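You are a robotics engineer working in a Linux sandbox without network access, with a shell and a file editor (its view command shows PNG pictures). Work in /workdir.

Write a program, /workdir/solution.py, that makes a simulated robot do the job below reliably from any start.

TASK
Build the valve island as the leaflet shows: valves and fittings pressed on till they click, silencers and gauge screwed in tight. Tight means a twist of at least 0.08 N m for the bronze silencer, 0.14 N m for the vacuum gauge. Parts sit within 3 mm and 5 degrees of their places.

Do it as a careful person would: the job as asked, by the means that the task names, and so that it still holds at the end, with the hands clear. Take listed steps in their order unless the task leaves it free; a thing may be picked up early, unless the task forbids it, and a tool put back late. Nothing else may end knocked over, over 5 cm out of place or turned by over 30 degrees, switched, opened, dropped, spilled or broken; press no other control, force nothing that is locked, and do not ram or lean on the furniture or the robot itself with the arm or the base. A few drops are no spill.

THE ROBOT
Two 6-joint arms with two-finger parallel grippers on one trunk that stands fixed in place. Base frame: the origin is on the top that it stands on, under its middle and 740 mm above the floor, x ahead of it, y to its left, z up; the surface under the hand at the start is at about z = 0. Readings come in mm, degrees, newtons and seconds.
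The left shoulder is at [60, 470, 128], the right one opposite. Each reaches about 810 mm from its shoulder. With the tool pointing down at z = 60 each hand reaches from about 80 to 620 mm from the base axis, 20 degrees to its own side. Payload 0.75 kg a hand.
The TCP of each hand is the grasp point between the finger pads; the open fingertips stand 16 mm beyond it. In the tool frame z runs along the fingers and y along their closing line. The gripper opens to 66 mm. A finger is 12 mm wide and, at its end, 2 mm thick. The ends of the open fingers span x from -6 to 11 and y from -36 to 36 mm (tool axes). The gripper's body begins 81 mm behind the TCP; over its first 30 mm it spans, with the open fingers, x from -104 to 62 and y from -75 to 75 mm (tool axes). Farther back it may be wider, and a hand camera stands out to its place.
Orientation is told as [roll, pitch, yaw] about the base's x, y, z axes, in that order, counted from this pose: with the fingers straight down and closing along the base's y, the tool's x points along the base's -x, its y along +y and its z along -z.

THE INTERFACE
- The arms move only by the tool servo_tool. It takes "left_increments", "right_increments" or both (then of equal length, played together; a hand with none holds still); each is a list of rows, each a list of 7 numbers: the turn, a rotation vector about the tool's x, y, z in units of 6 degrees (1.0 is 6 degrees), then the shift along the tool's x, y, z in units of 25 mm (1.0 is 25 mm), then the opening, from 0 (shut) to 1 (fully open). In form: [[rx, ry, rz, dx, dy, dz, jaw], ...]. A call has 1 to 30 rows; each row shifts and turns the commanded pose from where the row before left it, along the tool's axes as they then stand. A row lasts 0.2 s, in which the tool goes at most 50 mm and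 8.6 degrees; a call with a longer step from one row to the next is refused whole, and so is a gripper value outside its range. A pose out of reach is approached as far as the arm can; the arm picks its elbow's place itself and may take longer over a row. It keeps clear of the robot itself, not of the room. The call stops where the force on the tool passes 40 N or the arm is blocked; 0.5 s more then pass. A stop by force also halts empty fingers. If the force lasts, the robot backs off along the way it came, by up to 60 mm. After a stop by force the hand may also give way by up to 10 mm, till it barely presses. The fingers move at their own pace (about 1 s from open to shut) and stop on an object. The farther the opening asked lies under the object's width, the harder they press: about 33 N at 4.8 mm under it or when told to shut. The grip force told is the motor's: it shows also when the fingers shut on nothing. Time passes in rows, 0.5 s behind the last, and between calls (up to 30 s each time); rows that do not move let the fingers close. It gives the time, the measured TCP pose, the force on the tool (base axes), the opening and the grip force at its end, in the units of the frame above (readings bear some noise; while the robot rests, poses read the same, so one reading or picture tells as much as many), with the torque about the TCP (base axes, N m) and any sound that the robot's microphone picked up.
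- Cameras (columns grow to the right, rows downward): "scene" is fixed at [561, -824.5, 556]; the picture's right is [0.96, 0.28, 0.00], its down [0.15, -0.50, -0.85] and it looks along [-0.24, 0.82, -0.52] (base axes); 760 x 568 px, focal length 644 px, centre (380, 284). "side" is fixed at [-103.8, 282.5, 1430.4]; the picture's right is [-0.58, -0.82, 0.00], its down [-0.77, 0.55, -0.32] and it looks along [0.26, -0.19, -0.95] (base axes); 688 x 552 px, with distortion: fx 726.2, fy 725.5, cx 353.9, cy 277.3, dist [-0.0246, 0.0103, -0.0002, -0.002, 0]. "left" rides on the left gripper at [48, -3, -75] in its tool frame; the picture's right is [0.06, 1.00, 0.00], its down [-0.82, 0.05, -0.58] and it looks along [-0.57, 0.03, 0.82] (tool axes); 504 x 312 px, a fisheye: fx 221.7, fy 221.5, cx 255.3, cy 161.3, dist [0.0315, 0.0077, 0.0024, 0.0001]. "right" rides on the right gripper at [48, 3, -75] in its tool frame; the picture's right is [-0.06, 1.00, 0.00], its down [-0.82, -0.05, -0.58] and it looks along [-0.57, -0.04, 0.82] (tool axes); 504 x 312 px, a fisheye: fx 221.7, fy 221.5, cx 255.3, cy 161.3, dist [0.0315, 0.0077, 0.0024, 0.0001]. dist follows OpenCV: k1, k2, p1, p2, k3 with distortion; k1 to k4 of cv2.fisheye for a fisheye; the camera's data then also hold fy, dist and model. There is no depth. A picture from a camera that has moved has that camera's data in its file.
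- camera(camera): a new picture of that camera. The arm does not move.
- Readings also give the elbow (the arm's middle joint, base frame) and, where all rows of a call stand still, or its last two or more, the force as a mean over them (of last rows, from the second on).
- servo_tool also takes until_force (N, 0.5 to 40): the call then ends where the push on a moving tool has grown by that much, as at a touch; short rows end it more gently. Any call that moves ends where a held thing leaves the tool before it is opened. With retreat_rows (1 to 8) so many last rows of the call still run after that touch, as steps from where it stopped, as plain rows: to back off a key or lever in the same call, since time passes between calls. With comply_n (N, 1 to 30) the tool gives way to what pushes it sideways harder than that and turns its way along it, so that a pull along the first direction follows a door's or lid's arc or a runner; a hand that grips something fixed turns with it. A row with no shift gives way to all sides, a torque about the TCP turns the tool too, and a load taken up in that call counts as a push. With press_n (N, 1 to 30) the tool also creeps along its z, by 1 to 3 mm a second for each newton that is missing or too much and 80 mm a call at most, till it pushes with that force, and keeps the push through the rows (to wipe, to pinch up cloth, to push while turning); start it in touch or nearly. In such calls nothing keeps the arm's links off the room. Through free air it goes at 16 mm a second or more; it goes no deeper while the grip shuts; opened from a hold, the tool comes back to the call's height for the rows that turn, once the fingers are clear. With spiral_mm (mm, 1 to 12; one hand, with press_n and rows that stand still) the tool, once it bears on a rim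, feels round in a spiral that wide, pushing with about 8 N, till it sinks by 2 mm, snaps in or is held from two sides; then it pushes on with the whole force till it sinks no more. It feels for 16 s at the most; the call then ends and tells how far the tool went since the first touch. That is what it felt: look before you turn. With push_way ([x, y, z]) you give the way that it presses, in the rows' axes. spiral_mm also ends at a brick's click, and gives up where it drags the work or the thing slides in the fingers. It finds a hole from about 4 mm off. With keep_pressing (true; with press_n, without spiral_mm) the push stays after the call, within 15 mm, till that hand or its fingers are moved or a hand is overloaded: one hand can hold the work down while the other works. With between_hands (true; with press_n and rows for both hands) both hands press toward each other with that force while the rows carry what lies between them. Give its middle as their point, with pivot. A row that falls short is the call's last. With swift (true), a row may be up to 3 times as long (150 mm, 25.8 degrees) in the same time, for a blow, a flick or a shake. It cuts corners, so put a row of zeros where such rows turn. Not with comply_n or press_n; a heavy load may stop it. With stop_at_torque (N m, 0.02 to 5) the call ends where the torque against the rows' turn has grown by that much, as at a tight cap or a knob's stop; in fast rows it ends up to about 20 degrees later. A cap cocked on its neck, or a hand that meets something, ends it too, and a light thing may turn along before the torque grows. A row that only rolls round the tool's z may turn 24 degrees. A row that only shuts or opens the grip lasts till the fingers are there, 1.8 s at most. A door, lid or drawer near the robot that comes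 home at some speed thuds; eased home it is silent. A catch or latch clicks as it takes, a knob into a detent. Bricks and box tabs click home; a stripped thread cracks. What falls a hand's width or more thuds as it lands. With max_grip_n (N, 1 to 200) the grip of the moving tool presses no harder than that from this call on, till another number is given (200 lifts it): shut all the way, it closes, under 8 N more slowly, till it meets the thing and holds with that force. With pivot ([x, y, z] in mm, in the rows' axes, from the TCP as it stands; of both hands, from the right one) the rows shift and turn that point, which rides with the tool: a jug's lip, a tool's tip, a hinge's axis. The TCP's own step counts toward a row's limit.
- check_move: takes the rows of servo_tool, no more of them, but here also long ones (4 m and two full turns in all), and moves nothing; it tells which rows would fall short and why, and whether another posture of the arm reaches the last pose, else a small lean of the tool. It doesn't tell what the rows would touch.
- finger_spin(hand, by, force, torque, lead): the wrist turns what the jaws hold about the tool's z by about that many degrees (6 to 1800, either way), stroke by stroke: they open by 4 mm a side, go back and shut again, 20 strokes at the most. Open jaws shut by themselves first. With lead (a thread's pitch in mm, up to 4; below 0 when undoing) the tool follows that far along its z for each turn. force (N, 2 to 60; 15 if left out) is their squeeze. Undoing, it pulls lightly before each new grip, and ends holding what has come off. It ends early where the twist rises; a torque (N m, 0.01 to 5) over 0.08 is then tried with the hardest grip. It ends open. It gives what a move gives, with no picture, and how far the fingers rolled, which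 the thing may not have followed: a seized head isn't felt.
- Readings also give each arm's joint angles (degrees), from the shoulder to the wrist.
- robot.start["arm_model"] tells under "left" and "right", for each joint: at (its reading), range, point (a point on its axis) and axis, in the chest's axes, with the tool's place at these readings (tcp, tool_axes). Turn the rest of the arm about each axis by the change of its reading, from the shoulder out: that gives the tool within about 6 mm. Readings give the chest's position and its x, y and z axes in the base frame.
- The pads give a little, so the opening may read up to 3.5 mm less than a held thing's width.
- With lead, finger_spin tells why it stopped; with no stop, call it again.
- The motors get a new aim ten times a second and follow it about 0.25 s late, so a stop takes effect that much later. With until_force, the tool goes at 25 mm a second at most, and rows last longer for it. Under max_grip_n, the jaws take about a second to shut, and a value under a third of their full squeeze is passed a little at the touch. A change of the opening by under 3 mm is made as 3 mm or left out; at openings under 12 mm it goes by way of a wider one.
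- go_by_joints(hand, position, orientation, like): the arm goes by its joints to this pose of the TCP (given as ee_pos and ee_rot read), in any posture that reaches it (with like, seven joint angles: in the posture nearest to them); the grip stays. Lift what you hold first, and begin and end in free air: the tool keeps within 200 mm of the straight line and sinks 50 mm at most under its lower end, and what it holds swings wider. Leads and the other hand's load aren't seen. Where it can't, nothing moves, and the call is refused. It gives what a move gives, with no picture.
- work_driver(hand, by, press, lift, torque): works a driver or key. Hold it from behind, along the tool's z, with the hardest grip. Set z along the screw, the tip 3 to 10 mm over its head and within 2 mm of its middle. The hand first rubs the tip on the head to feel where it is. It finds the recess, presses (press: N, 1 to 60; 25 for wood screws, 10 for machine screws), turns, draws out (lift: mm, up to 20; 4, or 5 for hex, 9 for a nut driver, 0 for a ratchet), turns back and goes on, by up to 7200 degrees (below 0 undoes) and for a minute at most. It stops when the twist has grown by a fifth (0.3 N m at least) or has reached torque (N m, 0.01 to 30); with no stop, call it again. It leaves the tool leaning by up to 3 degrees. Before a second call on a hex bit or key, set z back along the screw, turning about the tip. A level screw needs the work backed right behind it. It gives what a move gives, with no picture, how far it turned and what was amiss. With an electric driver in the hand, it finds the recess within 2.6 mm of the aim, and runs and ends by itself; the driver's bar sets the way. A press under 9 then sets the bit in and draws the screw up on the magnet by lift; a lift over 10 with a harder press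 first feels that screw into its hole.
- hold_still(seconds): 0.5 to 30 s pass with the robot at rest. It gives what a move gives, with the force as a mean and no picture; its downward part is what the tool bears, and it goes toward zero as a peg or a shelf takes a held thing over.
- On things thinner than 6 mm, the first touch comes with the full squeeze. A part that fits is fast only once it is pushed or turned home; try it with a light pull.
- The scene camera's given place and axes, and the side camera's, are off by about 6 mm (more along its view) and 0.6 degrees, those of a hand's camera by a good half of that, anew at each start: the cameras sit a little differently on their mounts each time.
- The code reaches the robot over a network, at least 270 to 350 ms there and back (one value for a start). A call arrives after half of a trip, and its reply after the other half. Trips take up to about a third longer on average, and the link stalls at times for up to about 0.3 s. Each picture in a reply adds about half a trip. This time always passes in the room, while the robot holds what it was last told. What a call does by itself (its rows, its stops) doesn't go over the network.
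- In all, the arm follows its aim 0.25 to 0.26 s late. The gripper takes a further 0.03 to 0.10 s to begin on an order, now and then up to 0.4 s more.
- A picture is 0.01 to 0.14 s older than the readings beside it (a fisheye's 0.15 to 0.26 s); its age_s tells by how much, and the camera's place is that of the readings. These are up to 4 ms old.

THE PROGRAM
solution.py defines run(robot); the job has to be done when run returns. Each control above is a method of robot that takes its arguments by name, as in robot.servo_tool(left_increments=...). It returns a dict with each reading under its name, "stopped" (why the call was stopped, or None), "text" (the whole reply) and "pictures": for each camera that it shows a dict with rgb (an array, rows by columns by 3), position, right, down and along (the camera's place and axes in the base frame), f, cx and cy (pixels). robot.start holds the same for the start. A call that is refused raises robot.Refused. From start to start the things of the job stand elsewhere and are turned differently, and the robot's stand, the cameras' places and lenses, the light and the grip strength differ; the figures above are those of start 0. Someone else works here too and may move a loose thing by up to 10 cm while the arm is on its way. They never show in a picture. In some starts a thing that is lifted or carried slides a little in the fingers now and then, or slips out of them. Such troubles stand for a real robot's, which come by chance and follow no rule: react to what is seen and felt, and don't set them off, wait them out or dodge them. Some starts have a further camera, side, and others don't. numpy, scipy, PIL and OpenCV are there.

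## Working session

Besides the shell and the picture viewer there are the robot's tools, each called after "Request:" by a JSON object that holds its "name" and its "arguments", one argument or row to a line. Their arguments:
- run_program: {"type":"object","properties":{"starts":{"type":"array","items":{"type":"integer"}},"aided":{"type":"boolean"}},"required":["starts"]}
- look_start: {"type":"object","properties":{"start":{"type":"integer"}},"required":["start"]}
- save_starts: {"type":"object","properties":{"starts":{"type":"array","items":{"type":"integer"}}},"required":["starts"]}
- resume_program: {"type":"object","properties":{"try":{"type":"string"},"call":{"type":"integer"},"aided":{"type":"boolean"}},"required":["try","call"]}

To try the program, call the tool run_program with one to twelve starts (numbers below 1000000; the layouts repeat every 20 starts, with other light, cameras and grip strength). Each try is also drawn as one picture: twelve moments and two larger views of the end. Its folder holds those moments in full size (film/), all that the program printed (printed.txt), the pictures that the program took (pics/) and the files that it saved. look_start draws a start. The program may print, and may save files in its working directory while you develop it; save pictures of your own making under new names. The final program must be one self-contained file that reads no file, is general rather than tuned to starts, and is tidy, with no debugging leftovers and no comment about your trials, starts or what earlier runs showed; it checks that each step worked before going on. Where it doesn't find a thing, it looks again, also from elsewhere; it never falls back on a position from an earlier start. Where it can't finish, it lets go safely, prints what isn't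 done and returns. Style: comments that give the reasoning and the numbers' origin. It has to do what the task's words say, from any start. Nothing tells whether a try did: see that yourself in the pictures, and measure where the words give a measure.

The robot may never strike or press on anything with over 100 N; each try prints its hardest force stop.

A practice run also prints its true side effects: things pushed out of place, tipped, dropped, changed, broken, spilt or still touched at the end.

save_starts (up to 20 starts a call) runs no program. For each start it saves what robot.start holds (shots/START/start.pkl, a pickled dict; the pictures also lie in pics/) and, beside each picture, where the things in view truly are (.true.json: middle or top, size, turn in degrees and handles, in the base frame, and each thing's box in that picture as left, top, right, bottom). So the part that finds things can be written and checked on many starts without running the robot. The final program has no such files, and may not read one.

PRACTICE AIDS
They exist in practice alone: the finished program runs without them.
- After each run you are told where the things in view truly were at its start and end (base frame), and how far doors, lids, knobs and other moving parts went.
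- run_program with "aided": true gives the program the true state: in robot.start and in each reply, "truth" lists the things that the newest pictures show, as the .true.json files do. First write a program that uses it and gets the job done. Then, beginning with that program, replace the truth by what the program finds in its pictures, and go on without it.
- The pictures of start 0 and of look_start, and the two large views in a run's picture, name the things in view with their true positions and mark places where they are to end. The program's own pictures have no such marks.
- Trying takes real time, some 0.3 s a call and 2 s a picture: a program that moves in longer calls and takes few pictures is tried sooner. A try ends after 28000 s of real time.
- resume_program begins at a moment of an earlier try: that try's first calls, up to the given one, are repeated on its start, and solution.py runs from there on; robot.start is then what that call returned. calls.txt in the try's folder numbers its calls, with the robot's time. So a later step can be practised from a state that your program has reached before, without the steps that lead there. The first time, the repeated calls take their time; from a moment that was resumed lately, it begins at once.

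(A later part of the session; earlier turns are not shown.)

```bash
cd /workdir; cat /tmp/bash_jobs.1000/fa3434b25552/rc 2>/dev/null; ps aux | grep plan.py | head; echo; cat tmp/p0.txt | cut -c1-260 | head -150
```

```text
agent     6732  0.0  0.0   4320  2676 ?        S    10:40   0:00 grep plan.py

0 43s v0R 14(40/50) v1R 15(40/50) v2R 14(49/50) v3R* 16(9/0) v3R 11(40/50) f0L 10(39/50) f1L 10(41/50) f2L 10(31/50) f3L* 16(15/10) f3R 10(40/50) s0L 10(41/50) s1R 10(42/50) g0R* 15(2/0) g0R 10(40/50)
      route (14, 18, 4, 20) 20 20 1
      route (14, 18, 4, 20) 0 0 1
      route (14, 18, 20, 20) 0 20 1
4 57s v0R* 16(2/0) v0R 11(50/40) v1R 13(40/50) v2R 13(40/50) v3R* 16(9/0) v3R 11(40/50) f0L 10(39/50) f1L 10(41/50) f2L 15(42/50) f3L* 15(2/0) f3L 10(40/50) s0R* 16(12/10) s0L 10(40/50) s1R 13(41/50) g0R 5(1/0)
      route (14, 18, 4, 20) 0 70 0
      route (14, 18, 4, 20) 70 20 0
9 89s v0R* 10(2/0) v0L 5(0/0) v1R 11(50/40) v2R 10(45/40) v3R* 19(11/10) v3R 12(40/50) f0L 11(39/50) f1L* 19(11/10) f1R 12(40/50) f2L* 21(16/30) f2R 12(40/50) f3L* 23(20/10) f3L 12(40/50) s0R* 18(13/30) s0L 12(40/50) s1R* 19(18/20) s1L 12(40/50) g0R 5(0/0)
      route (14, 18, 4, 20) 0 0 0
      route (14, 18, 4, 20) 20 40 0
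21 110s v0R 11(28/50) v1R 13(42/50) v2R 11(42/50) v3R* 17(23/30) v3R 10(40/50) f0L 11(37/50) f1L 14(40/50) f2L* 16(14/10) f2L 10(40/50) f3L* 18(15/0) f3L 10(40/50) s0R* 16(14/10) s0L 10(40/50) s1R* 16(1/0) s1L 10(40/50) g0R 5(1/0)
      route (14, 18, 4, 20) 40 70 0
      route (14, 18, 4, 20) 110 40 0
      route (14, 18, 4, 20) 40 70 0
      route (14, 18, 4, 20) 40 20 0
      route (14, 18, 4, 20) 20 70 0
      route (14, 18, 4, 20) 40 70 0
22 61s v0R 10(40/50) v1R 13(40/50) v2R 13(40/50) v3R 17(40/50) f0L 10(36/50) f1L 10(42/50) f2L 13(38/50) f3L* 28(21/20) f3L 12(40/50) s0R* 21(15/0) s0L 12(40/50) 
   NONE bronze silencer [array([ 225.95, -433.74,    9.81])]
 g0R 5(8/10)
      route (14, 18, 4, 20) 40 20 0
      route (14, 18, 4, 20) 70 20 0
      route (14, 18, 4, 20) 20 70 0
      route (14, 18, 4, 20) 70 20 0
      route (14, 18, 4, 20) 40 40 0
      route (14, 18, 4, 20) 110 110 0
23 54s v0R 11(45/50) v1R 12(39/50) v2R 11(45/50) v3R* 18(8/20) v3R 11(40/50) f0L 10(37/50) f1L 13(53/50) f2L* 27(25/20) f2L 12(40/50) f3L* 28(15/0) f3R 12(40/50) s0R 13(41/50) s1R* 19(15/0) s1L 12(40/50) g0R 5(2/0)
25 73s v0R 14(39/50) v1R* 18(14/20) v1R 12(40/50) v2R* 16(11/0) v2R 11(40/50) v3R* 19(26/20) v3R 11(40/50) f0L 10(40/50) f1L* 21(24/20) f1L 10(40/50) f2L* 24(15/0) f2L 10(40/50) f3L* 25(18/10) f3L 10(40/50) s0R 13(42/50) s1R* 38(28/30) s1R 12(40/50) g0R 5(2/0)
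      route (14, 18, 4, 20) 40 40 0
      route (14, 18, 4, 20) 20 20 1
26 69s v0R 11(51/40) v1R 11(52/40) v2R* 16(2/0) v2R 11(40/50) v3R* 19(15/20) v3R 11(40/50) f0L 12(41/50) f1L* 17(2/30) f1L 10(40/50) f2L* 18(15/0) f2R 10(40/50) f3L* 20(15/0) f3L 10(40/50) s0R* 16(10/10) s0L 10(40/50) s1R* 25(30/0) s1L 10(40/50) g0R 5(1/0)
27 54s v0L 11(49/40) v1R 9(39/50) v2R 11(44/40) v3R* 18(21/20) v3R 10(40/50) f0L 10(38/50) f1L 11(37/50) f2L 11(21/50) f3L* 23(26/20) f3L 12(40/50) s0R* 16(1/0) s0L 11(40/50) s1R 15(32/60) g0R 5(1/0)
```

```bash
cd /workdir; cat tmp/plan.py; wc -l src/*
```

```text
import sys; sys.path.insert(0,'dev')
from off import *
import base64, zlib, lib
exec(open('dev/states.py').read()); S=pickle.loads(zlib.decompress(base64.b64decode(STATES)))
K={k.name:k for k in KINDS}
class A(FakeArm):
    joints_for=Arm.joints_for
def job_of(n):
    st=S[n]; j=Job.__new__(Job); j.__dict__.update(st['job']); j.move=None
    j.arms=[]
    for side,s in zip(('left','right'),st['arms']):
        a=A(side,s['mount'],s['offset'],s['mount']); a.failures=[]; a.q=a.joints_for(shift(280,-SIGN[side]*440,230)@FINGERS_DOWN); a.gap=66; j.arms.append(a)
    j.parts=[Part(K[n],p) for n,p,*_ in st['parts']]
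    return j
def sim(n):
    j=job_of(n); out=[]; t=time.time()
    for kind in KINDS:
        for number in range(len(kind.seats)):
            for hop in range(4):
                loose=[p for p in j.parts if p.kind is kind and p.seat is None]
                moves=[m for m in (plan_move(j.arms,p,j.block@kind.seats[number],j.room(without=p),j.spots(p)) for p in loose) if m]
                if not moves: out.append('\n   NONE %s %s\n'%(kind.name,[p.middle for p in loose])); loose and j.parts.remove(loose[0]); break
                m=min(moves,key=lambda m:m.cost); a,b=m.part.pose@inverse(m.held),m.goal@inverse(m.held)
                room=j.room(); arm=m.arm
                try:
                    q=arm.joints_for(raised(a,hover_height(room,a,m.gap)[0]+5,way_out(a))); room.route(arm,q,[66,m.gap],None); arm.q=q
                    room=j.room(without=m.part); q=arm.joints_for(raised(b,hover_height(room,b,m.width,m.load,kind.travel+18 if m.to_seat else 20)[0])); room.route(arm,q,[m.width],m.load); arm.q=q
                except Trouble as e: out.append('<%s>'%e)
                if kind is not SEALS or not m.to_seat or m.cost>12: out.append('%s%d%s%s %.0f(%d/%d)'%(kind.name.split()[-1][0],number,arm.side[0].upper(),'' if m.to_seat else '*',m.cost,*np.degrees(np.arccos(np.clip([-a[2,2],-b[2,2]],-1,1))).round()))
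                m.part.pose=m.goal
                if m.to_seat: m.part.seat=number; break
    print(n,'%.0fs'%(time.time()-t),' '.join(out),flush=True)
if __name__=='__main__':
    for n in map(int,sys.argv[1:]): sim(n)
    96 src/a_head.py
   277 src/b_arm.py
   190 src/c_model.py
   266 src/d_view.py
   210 src/e_room.py
   160 src/f_find.py
    90 src/g_kind.py
   119 src/h_plan.py
   353 src/i_look.py
   186 src/j_job.py
   257 src/k_main.py
  2204 total
```

```bash
cd /workdir; cat src/a_head.py src/b_arm.py
```

```text
"""Builds the valve island with two arms."""
import re

import cv2
import numpy as np
from scipy.ndimage import maximum_filter
from scipy.optimize import least_squares
from scipy.spatial import ConvexHull
from scipy.spatial.transform import Rotation

cv2.setNumThreads(1)


class Trouble(Exception):
    """A step did not work out; the caller looks again and plans anew."""


# ---------------------------------------------------------------- poses (4 x 4, mm and degrees)

def shift(x=0.0, y=0.0, z=0.0):
    pose = np.eye(4)
    pose[:3, 3] = x, y, z
    return pose


def _turn(i, j, degrees):
    c, s = np.cos(np.radians(degrees)), np.sin(np.radians(degrees))
    pose = np.eye(4)
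    pose[i, i], pose[i, j], pose[j, i], pose[j, j] = c, -s, s, c
    return pose


def rot_x(degrees):
    return _turn(1, 2, degrees)


def rot_y(degrees):
    return _turn(2, 0, degrees)


def rot_z(degrees):
    return _turn(0, 1, degrees)


def make_pose(axes, place):
    pose = np.eye(4)
    pose[:3, :3], pose[:3, 3] = axes, place
    return pose


def inverse(pose):
    return make_pose(pose[:3, :3].T, -pose[:3, :3].T @ pose[:3, 3])


def apply(pose, points):
    return np.asarray(points, float) @ pose[:3, :3].T + pose[:3, 3]


def from_vector(six):
    """Pose from a shift and a rotation vector."""
    return make_pose(Rotation.from_rotvec(six[3:], degrees=True).as_matrix(), six[:3])


def to_vector(pose):
    return np.r_[pose[:3, 3], Rotation.from_matrix(pose[:3, :3]).as_rotvec(degrees=True)]


def turned(pose, degrees):
    """The pose turned on the spot, about the vertical."""
    return make_pose(rot_z(degrees)[:3, :3] @ pose[:3, :3], pose[:3, 3])


def raised(poses, heights, way=(0, 0, 1)):
    poses = np.array(poses)
    poses[..., :3, 3] += np.asarray(heights, float)[..., None] * way
    return poses


def between(a, b, share):
    return a @ from_vector(to_vector(inverse(a) @ b) * share)


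def wrap(degrees):
    return (degrees + 180) % 360 - 180


def heading(vector):
    return np.degrees(np.arctan2(vector[1], vector[0]))


def unit(vector):
    return vector / (np.linalg.norm(vector, axis=-1, keepdims=True) + 1e-12)


UP = np.array([0.0, 0.0, 1.0])
FINGERS_DOWN = rot_y(180)       # the tool's pose that the readings' angles are counted from


# ---------------------------------------------------------------- the arms

# Link lengths as robot.start["arm_model"] gives them. Its third joint is fixed and left out.
UPPER_ARM = np.array([59.55, 0.0, 300.0])
FOREARM, WRIST_TO_TCP = 300.0, 199.7
# The joints' ranges less 4 degrees, cut so that the arm is never quite stretched or folded, nor its wrist straight.
JOINT_LOW = np.array([-171.0, -100, 30, -130, 12, -171])
JOINT_HIGH = np.array([171.0, 66, 152, 130, 122, 171])
SIGN = {"left": -1, "right": 1}         # the left arm counts its waist and its two rolls the other way round
FULL_GAP = 66.0
FINGERTIP = np.array([3.4, 0.0, 15.3])      # in the tool's frame: the tips lie a little to the camera's side of the TCP


def shoulder_of(side):
    return np.array([60.0, -470.0 * SIGN[side], 128.0])


def links(side, q):
    """The frames of the upper arm (at the shoulder), the forearm (at the elbow), the wrist and the tool."""
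    s = SIGN[side]
    upper = shift(*shoulder_of(side)) @ rot_z(s * q[0]) @ rot_y(q[1])
    fore = upper @ shift(*UPPER_ARM) @ rot_y(q[2])
    wrist = fore @ shift(z=FOREARM) @ rot_z(s * q[3])
    return upper, fore, wrist, wrist @ rot_y(q[4]) @ rot_z(s * q[5]) @ shift(z=WRIST_TO_TCP)


def forward(side, q):
    return links(side, q)[3]


def jacobian(side, q):
    """Columns: the TCP's shift (mm) and the tool's turn (degrees) for a degree of each joint."""
    upper, fore, wrist, tool = links(side, q)
    s = SIGN[side]
    axes = np.array([[0, 0, s], upper[:3, 1], fore[:3, 1], s * wrist[:3, 2], wrist[:3, 1], s * tool[:3, 2]])
    points = np.array([f[:3, 3] for f in (upper, upper, fore, wrist, wrist, wrist)])
    return np.vstack([np.radians(np.cross(axes, tool[:3, 3] - points)).T, axes.T])


def backward(side, tools):
    """Joint angles (elbow up, wrist not flipped) for one tool pose or a stack of them; NaN where out of reach."""
    s = SIGN[side]
    wrist = tools[..., :3, 3] - WRIST_TO_TCP * tools[..., :3, 2] - shoulder_of(side)
    waist = np.arctan2(wrist[..., 1], wrist[..., 0])
    upper, crook = np.linalg.norm(UPPER_ARM), np.arctan2(UPPER_ARM[0], UPPER_ARM[2])
    cos_bend = ((wrist ** 2).sum(-1) - upper ** 2 - FOREARM ** 2) / (2 * upper * FOREARM)
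    bend = np.arccos(np.where(np.abs(cos_bend) < 1, cos_bend, np.nan))
    lean = (np.arctan2(np.hypot(wrist[..., 0], wrist[..., 1]), wrist[..., 2])
            - np.arctan2(FOREARM * np.sin(bend), upper + FOREARM * cos_bend))
    cw, sw, cp, sp = np.cos(waist), np.sin(waist), np.cos(lean + bend), np.sin(lean + bend)
    fore = np.stack([np.stack(row, -1) for row in
                     ((cw * cp, sw * cp, -sp), (-sw, cw, 0 * cw), (cw * sp, sw * sp, cp))], -2)
    m = fore @ tools[..., :3, :3]
    return np.degrees(np.stack([s * waist, lean - crook, bend + crook, s * np.arctan2(m[..., 1, 2], m[..., 0, 2]),
                                np.arccos(np.clip(m[..., 2, 2], -1, 1)),
                                s * np.arctan2(m[..., 2, 1], -m[..., 2, 0])], -1))


class Arm:
    """One arm. It keeps three things apart: the command, the motors' readings and the true joint angles.

    The true angles are the readings plus six offsets, which calibrate() finds. The readings trail the command by
    the sag and the friction of each joint; moves add that trail to the command beforehand.
    """

    def __init__(self, robot, side):
        self.robot, self.side = robot, side
        self.offset = np.zeros(6)
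        self.heard = set()                      # the sounds during its calls
        self.failures = []                      # tool poses at which a grip has failed
        self.take(robot.start)
        self.jaw = min(1.0, (self.gap + 0.5) / FULL_GAP)
        self.command = self.q.copy()
        self.way = np.zeros(6)                  # the way each joint went last
        picture = robot.start["pictures"][side]
        axes = Rotation.from_matrix(np.array([picture["right"], picture["down"], picture["along"]]).T).as_matrix()
        self.told_mount = inverse(self.tool) @ make_pose(axes, picture["position"])
        self.mount = self.finger_mount = self.told_mount        # the camera in the tool's frame

    def take(self, reply):
        """Notes a reply's readings. The joint angles come rounded to 0.1 degrees, so the pose refines them."""
        self.reply = reply
        rough = np.delete(reply[self.side + "_joint angles"], 2)
        turn = Rotation.from_euler("xyz", reply[self.side + "_ee_rot"], degrees=True).as_matrix()
        tool = forward(self.side, rough)
        miss = np.r_[reply[self.side + "_ee_pos"] - tool[:3, 3],
                     Rotation.from_matrix(turn @ FINGERS_DOWN[:3, :3] @ tool[:3, :3].T).as_rotvec(degrees=True)]
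        weight = np.array([1, 1, 1, 3, 3, 3.0])
        rows = np.vstack([jacobian(self.side, rough) * weight[:, None], 3 * np.eye(6)])
        self.q = rough + np.linalg.lstsq(rows, np.r_[miss * weight, np.zeros(6)], rcond=None)[0]
        self.gap = reply[self.side + "_finger_gap"]
        self.force = np.array(reply[self.side + "_contact_force"])
        self.heard |= set(re.findall(r"\w+", str(reply.get("heard") or "")))

    @property
    def tool(self):
        return forward(self.side, self.q + self.offset)

    def joints_for(self, tools):
        return backward(self.side, tools) - self.offset

    def trail(self, q, way):
        """Reading minus command for joints that come to rest after going the given ways (+1, -1).

        The numbers are a fit to a hundred free moves. Only the shoulder's depend on the posture, by the torque
        (N m) with which the arm's weight loads it.
        """
        upper, fore, wrist, tool = links(self.side, q)
        out = unit(np.cross(upper[:3, 1], [0, 0, 1.0]))
        elbow, hand, tcp = ((f[:3, 3] - upper[:3, 3]) @ out / 1000 for f in (fore, wrist, tool))
        load = 9.81 * (0.78 * elbow + 0.92 * hand + 0.36 * tcp)
        rising = np.array([-0.17, -0.25 + 0.07 * load, -0.2, -0.25, -0.25, -0.28])
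        falling = np.array([0.17, 0.8 + 0.215 * load, 1.05, 0.25, 0.35, 0.28])
        return np.where(way > 0, rising, np.where(way < 0, falling, (rising + falling) / 2))

    def call(self, control, **arguments):
        try:
            self.take(getattr(self.robot, control)(**arguments))
        except self.robot.Refused as refusal:
            raise Trouble("the robot refused a move (%s)" % refusal) from None
        return self.reply

    def play(self, commands, rest=0, **options):
        """Sends joint commands as rows, one or more to each, and tells whether all of them were carried out."""
        rows, q = [], self.command
        for goal in commands:
            parts = 1
            while True:
                tools = [forward(self.side, q + (goal - q) * i / parts) for i in range(parts + 1)]
                steps = np.array([to_vector(inverse(a) @ b) for a, b in zip(tools, tools[1:])])
                # A row may go 50 mm and 8.6 degrees.
                if np.linalg.norm(steps[:, :3], axis=1).max() < 48 and np.linalg.norm(steps[:, 3:], axis=1).max() < 8.4:
                    break
                parts += 1
            rows += [[*(step[3:] / 6), *(step[:3] / 25), self.jaw] for step in steps]
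            q = goal
        rows += [[0, 0, 0, 0, 0, 0, self.jaw]] * rest
        for first in range(0, len(rows), 30):
            chunk = [[float(v) for v in row] for row in rows[first:first + 30]]
            reply = self.call("servo_tool", **{self.side + "_increments": chunk}, **options)
            if reply["stopped"] or "out of reach" in reply["text"]:
                "spiral_mm" in options or print("   STOP", [l for l in reply["text"].split("\n") if not l.startswith(("left", "right", "chest"))], self.force)  #DBG
                self.lose_track()
                return False
        self.command = q
        return True

    def lose_track(self):
        """After a stop the robot has set the command anew, near to where the arm stands."""
        self.command, self.way = self.q.copy(), np.zeros(6)

    def follow(self, path, rest=0, **options):
        """Takes the readings along a path of joint angles, a row to each."""
        commands, q, way = [], self.q, self.way.copy()
        held = self.q - self.command
        for goal in path:
            going = np.abs(goal - q) > 0.02
            turning_back = going & (np.sign(goal - q) != way)
            way = np.where(going, np.sign(goal - q), way)
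            held = np.where(going, self.trail(goal, way), held)
            if not commands and turning_back.any() and len(path) > 1:
                commands.append(q - held)       # takes up the friction first, so that all joints set off together
            commands.append(goal - held)
            q = goal
        done = self.play(commands, rest, **options)
        if done:
            self.way = way
        return done

    def glide(self, tool, step=6.0, **options):
        """Takes the tool to a pose in a straight line, by step mm a row."""
        start = self.tool
        gap = to_vector(inverse(start) @ tool)
        count = int(np.ceil(max(np.linalg.norm(gap[:3]) / step, np.linalg.norm(gap[3:]) / min(step, 6.0), 1)))
        path = self.joints_for(np.array([between(start, tool, (i + 1) / count) for i in range(count)]))
        if not np.isfinite(path).all() or np.abs(np.diff(np.vstack([self.q, path]), axis=0)).max() > 40:
            raise Trouble("a straight move is out of reach")
        return self.follow(path, **options)

    def swing(self, goals, **options):
        """Goes through the given joint angles, straight in joint space, at up to 40 mm and 7.5 degrees a row."""
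        path, q = [], self.q
        for goal in goals:
            tools = [forward(self.side, q + (goal - q) * i / 8) for i in range(9)]
            steps = np.array([to_vector(inverse(a) @ b) for a, b in zip(tools, tools[1:])])
            count = int(np.ceil(8 * max(np.linalg.norm(steps[:, :3], axis=1).max() / 40,
                                        np.linalg.norm(steps[:, 3:], axis=1).max() / 7.5, 0.1)))
            path += [q + (goal - q) * (i + 1) / count for i in range(count)]
            q = goal
        return self.follow(path, **options)

    def nudge(self, step):
        """Shifts the tool by step (mm, base frame), at 3 mm a row."""
        turn = np.linalg.solve(jacobian(self.side, self.q + self.offset), np.r_[step, 0, 0, 0])
        way = np.sign(turn) * (np.abs(turn) > 0.03)
        # A joint first has to cross what is left of its friction. That is known only to some tenths of a degree.
        turn += way * np.maximum(way * (self.q - self.command - self.trail(self.q, way)) - [0.12, 0.35, 0.35, 0.3, 0.3, 0.3], 0)
        self.way = np.where(way, way, self.way)
        rows = int(np.linalg.norm(step) / 3) + 1
        return self.play([self.command + turn * (i + 1) / rows for i in range(rows)])

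    def bear(self, tool, force):
        """Has the tool push straight down with about force newtons, keeping to the vertical through a pose.

        The joints are springs. Just lowering the command would push sideways too, so each joint is wound up by the
        torque that the push needs of it. Their stiffness (N m a radian) was measured against the bench.
        """
        q = self.joints_for(raised(tool, self.tool[2, 3] - tool[2, 3]))
        torques = -force * np.degrees(jacobian(self.side, q + self.offset)[2]) / 1000
        command = q - self.trail(q, np.zeros(6)) + np.degrees(torques / [230, 230, 230, 120, 120, 120])
        return self.play(np.linspace(self.command, command, 3)[1:], rest=1)

    def funnel(self, tool, way, point=FINGERTIP, length=12.0):
        """Brings a point of the tool exactly to its place, coming along way from about length mm off.

        A joint that turns back must first cross its friction, which makes corrections on the spot futile. So the hand
        comes in by ever smaller steps, each aimed anew, on the slant that best keeps the three big joints turning.
        """
        goal = apply(tool, point)
        slants = np.array([length * (np.array([x, y, 0]) / 4 - way) for x, y in unit(np.indices((5, 5)).reshape(2, -1).T - 2.0)])
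        turns = np.linalg.solve(jacobian(self.side, self.joints_for(tool) + self.offset), np.c_[slants, 0 * slants].T)
        slant = slants[np.argmax(np.nan_to_num(np.abs(turns[:3].T) * [2, 1, 1]).min(1))]
        tools = np.array([shift(*slant * share) @ tool for share in (1.4, 1.4, 1.2, 1.0)])
        self.resync()
        if not np.isfinite(self.joints_for(tools)).all() or not self.follow(self.joints_for(tools)):
            raise Trouble("the arm can't come near")
        for share in (0.65, 0.35, 0.15, 0.0):
            if not self.nudge(goal + slant * share - apply(self.tool, point)):
                raise Trouble("the arm was stopped")
        print("      funnel", apply(self.tool, point) - goal, to_vector(inverse(tool) @ self.tool)[3:])  #DBG
        return apply(self.tool, point) - goal

    def relax(self):
        """Brings the command back to where the arm stands, so that it presses on nothing."""
        self.play([self.q - self.trail(self.q, np.zeros(6))])
        self.way = np.zeros(6)

    def roll(self, degrees):
        """Rolls the tool about its z, by up to 24 degrees a row. Returns the motor's twist at the end, in N m.

        The robot ends the roll if the fingers slip far on what they hold; the twist then counts as without bounds.
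        """
        count = max(int(np.ceil(abs(degrees) / 23)), 1)
        reply = self.call("servo_tool", **{self.side + "_increments": [[0, 0, float(degrees) / count / 6, 0, 0, 0, self.jaw]] * count})
        self.command = self.command + [0, 0, 0, 0, 0, degrees * SIGN[self.side]]
        if reply["stopped"] or "out of reach" in reply["text"]:
            print("   STOP", reply["stopped"])  #DBG
            self.lose_track()
            if "left the tool" in reply["text"]:
                return np.inf
            raise Trouble("the wrist was stopped")
        return float(-self.tool[:3, 2] @ reply[self.side + "_torque"])

    def set_gap(self, gap, rows=1, **options):
        self.jaw = float(np.clip(gap / FULL_GAP, 0, 1))
        self.play([], rows, **options)

    def resync(self):
        """Gives the command anew, as a whole. Summed up from many rows, it strays by some millimetres."""
        tool = forward(self.side, self.command)
        angles = Rotation.from_matrix((tool @ FINGERS_DOWN)[:3, :3]).as_euler("xyz", degrees=True)
        self.call("go_by_joints", hand=self.side, position=tool[:3, 3].tolist(), orientation=angles.tolist(),
                  like=np.insert(self.command, 2, 0).tolist())

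    def seek(self, width):
        """Has the robot feel for a hole in a spiral of this width. That moves the command, so it is given anew."""
        down = (-forward(self.side, self.command)[2, :3]).tolist()
        self.play([], 2, press_n=8, spiral_mm=width, push_way=down)
        print("    seek", self.reply["clock"], [l[-22:] for l in self.reply["text"].split("\n") if "first touch" in l], bool(self.reply["stopped"]))  #DBG
        self.command, self.way = self.q - self.trail(self.q, np.zeros(6)), np.zeros(6)
        self.resync()

    def look(self):
        picture = self.robot.camera(camera=self.side)["pictures"][self.side]
        return View(picture, self)
```

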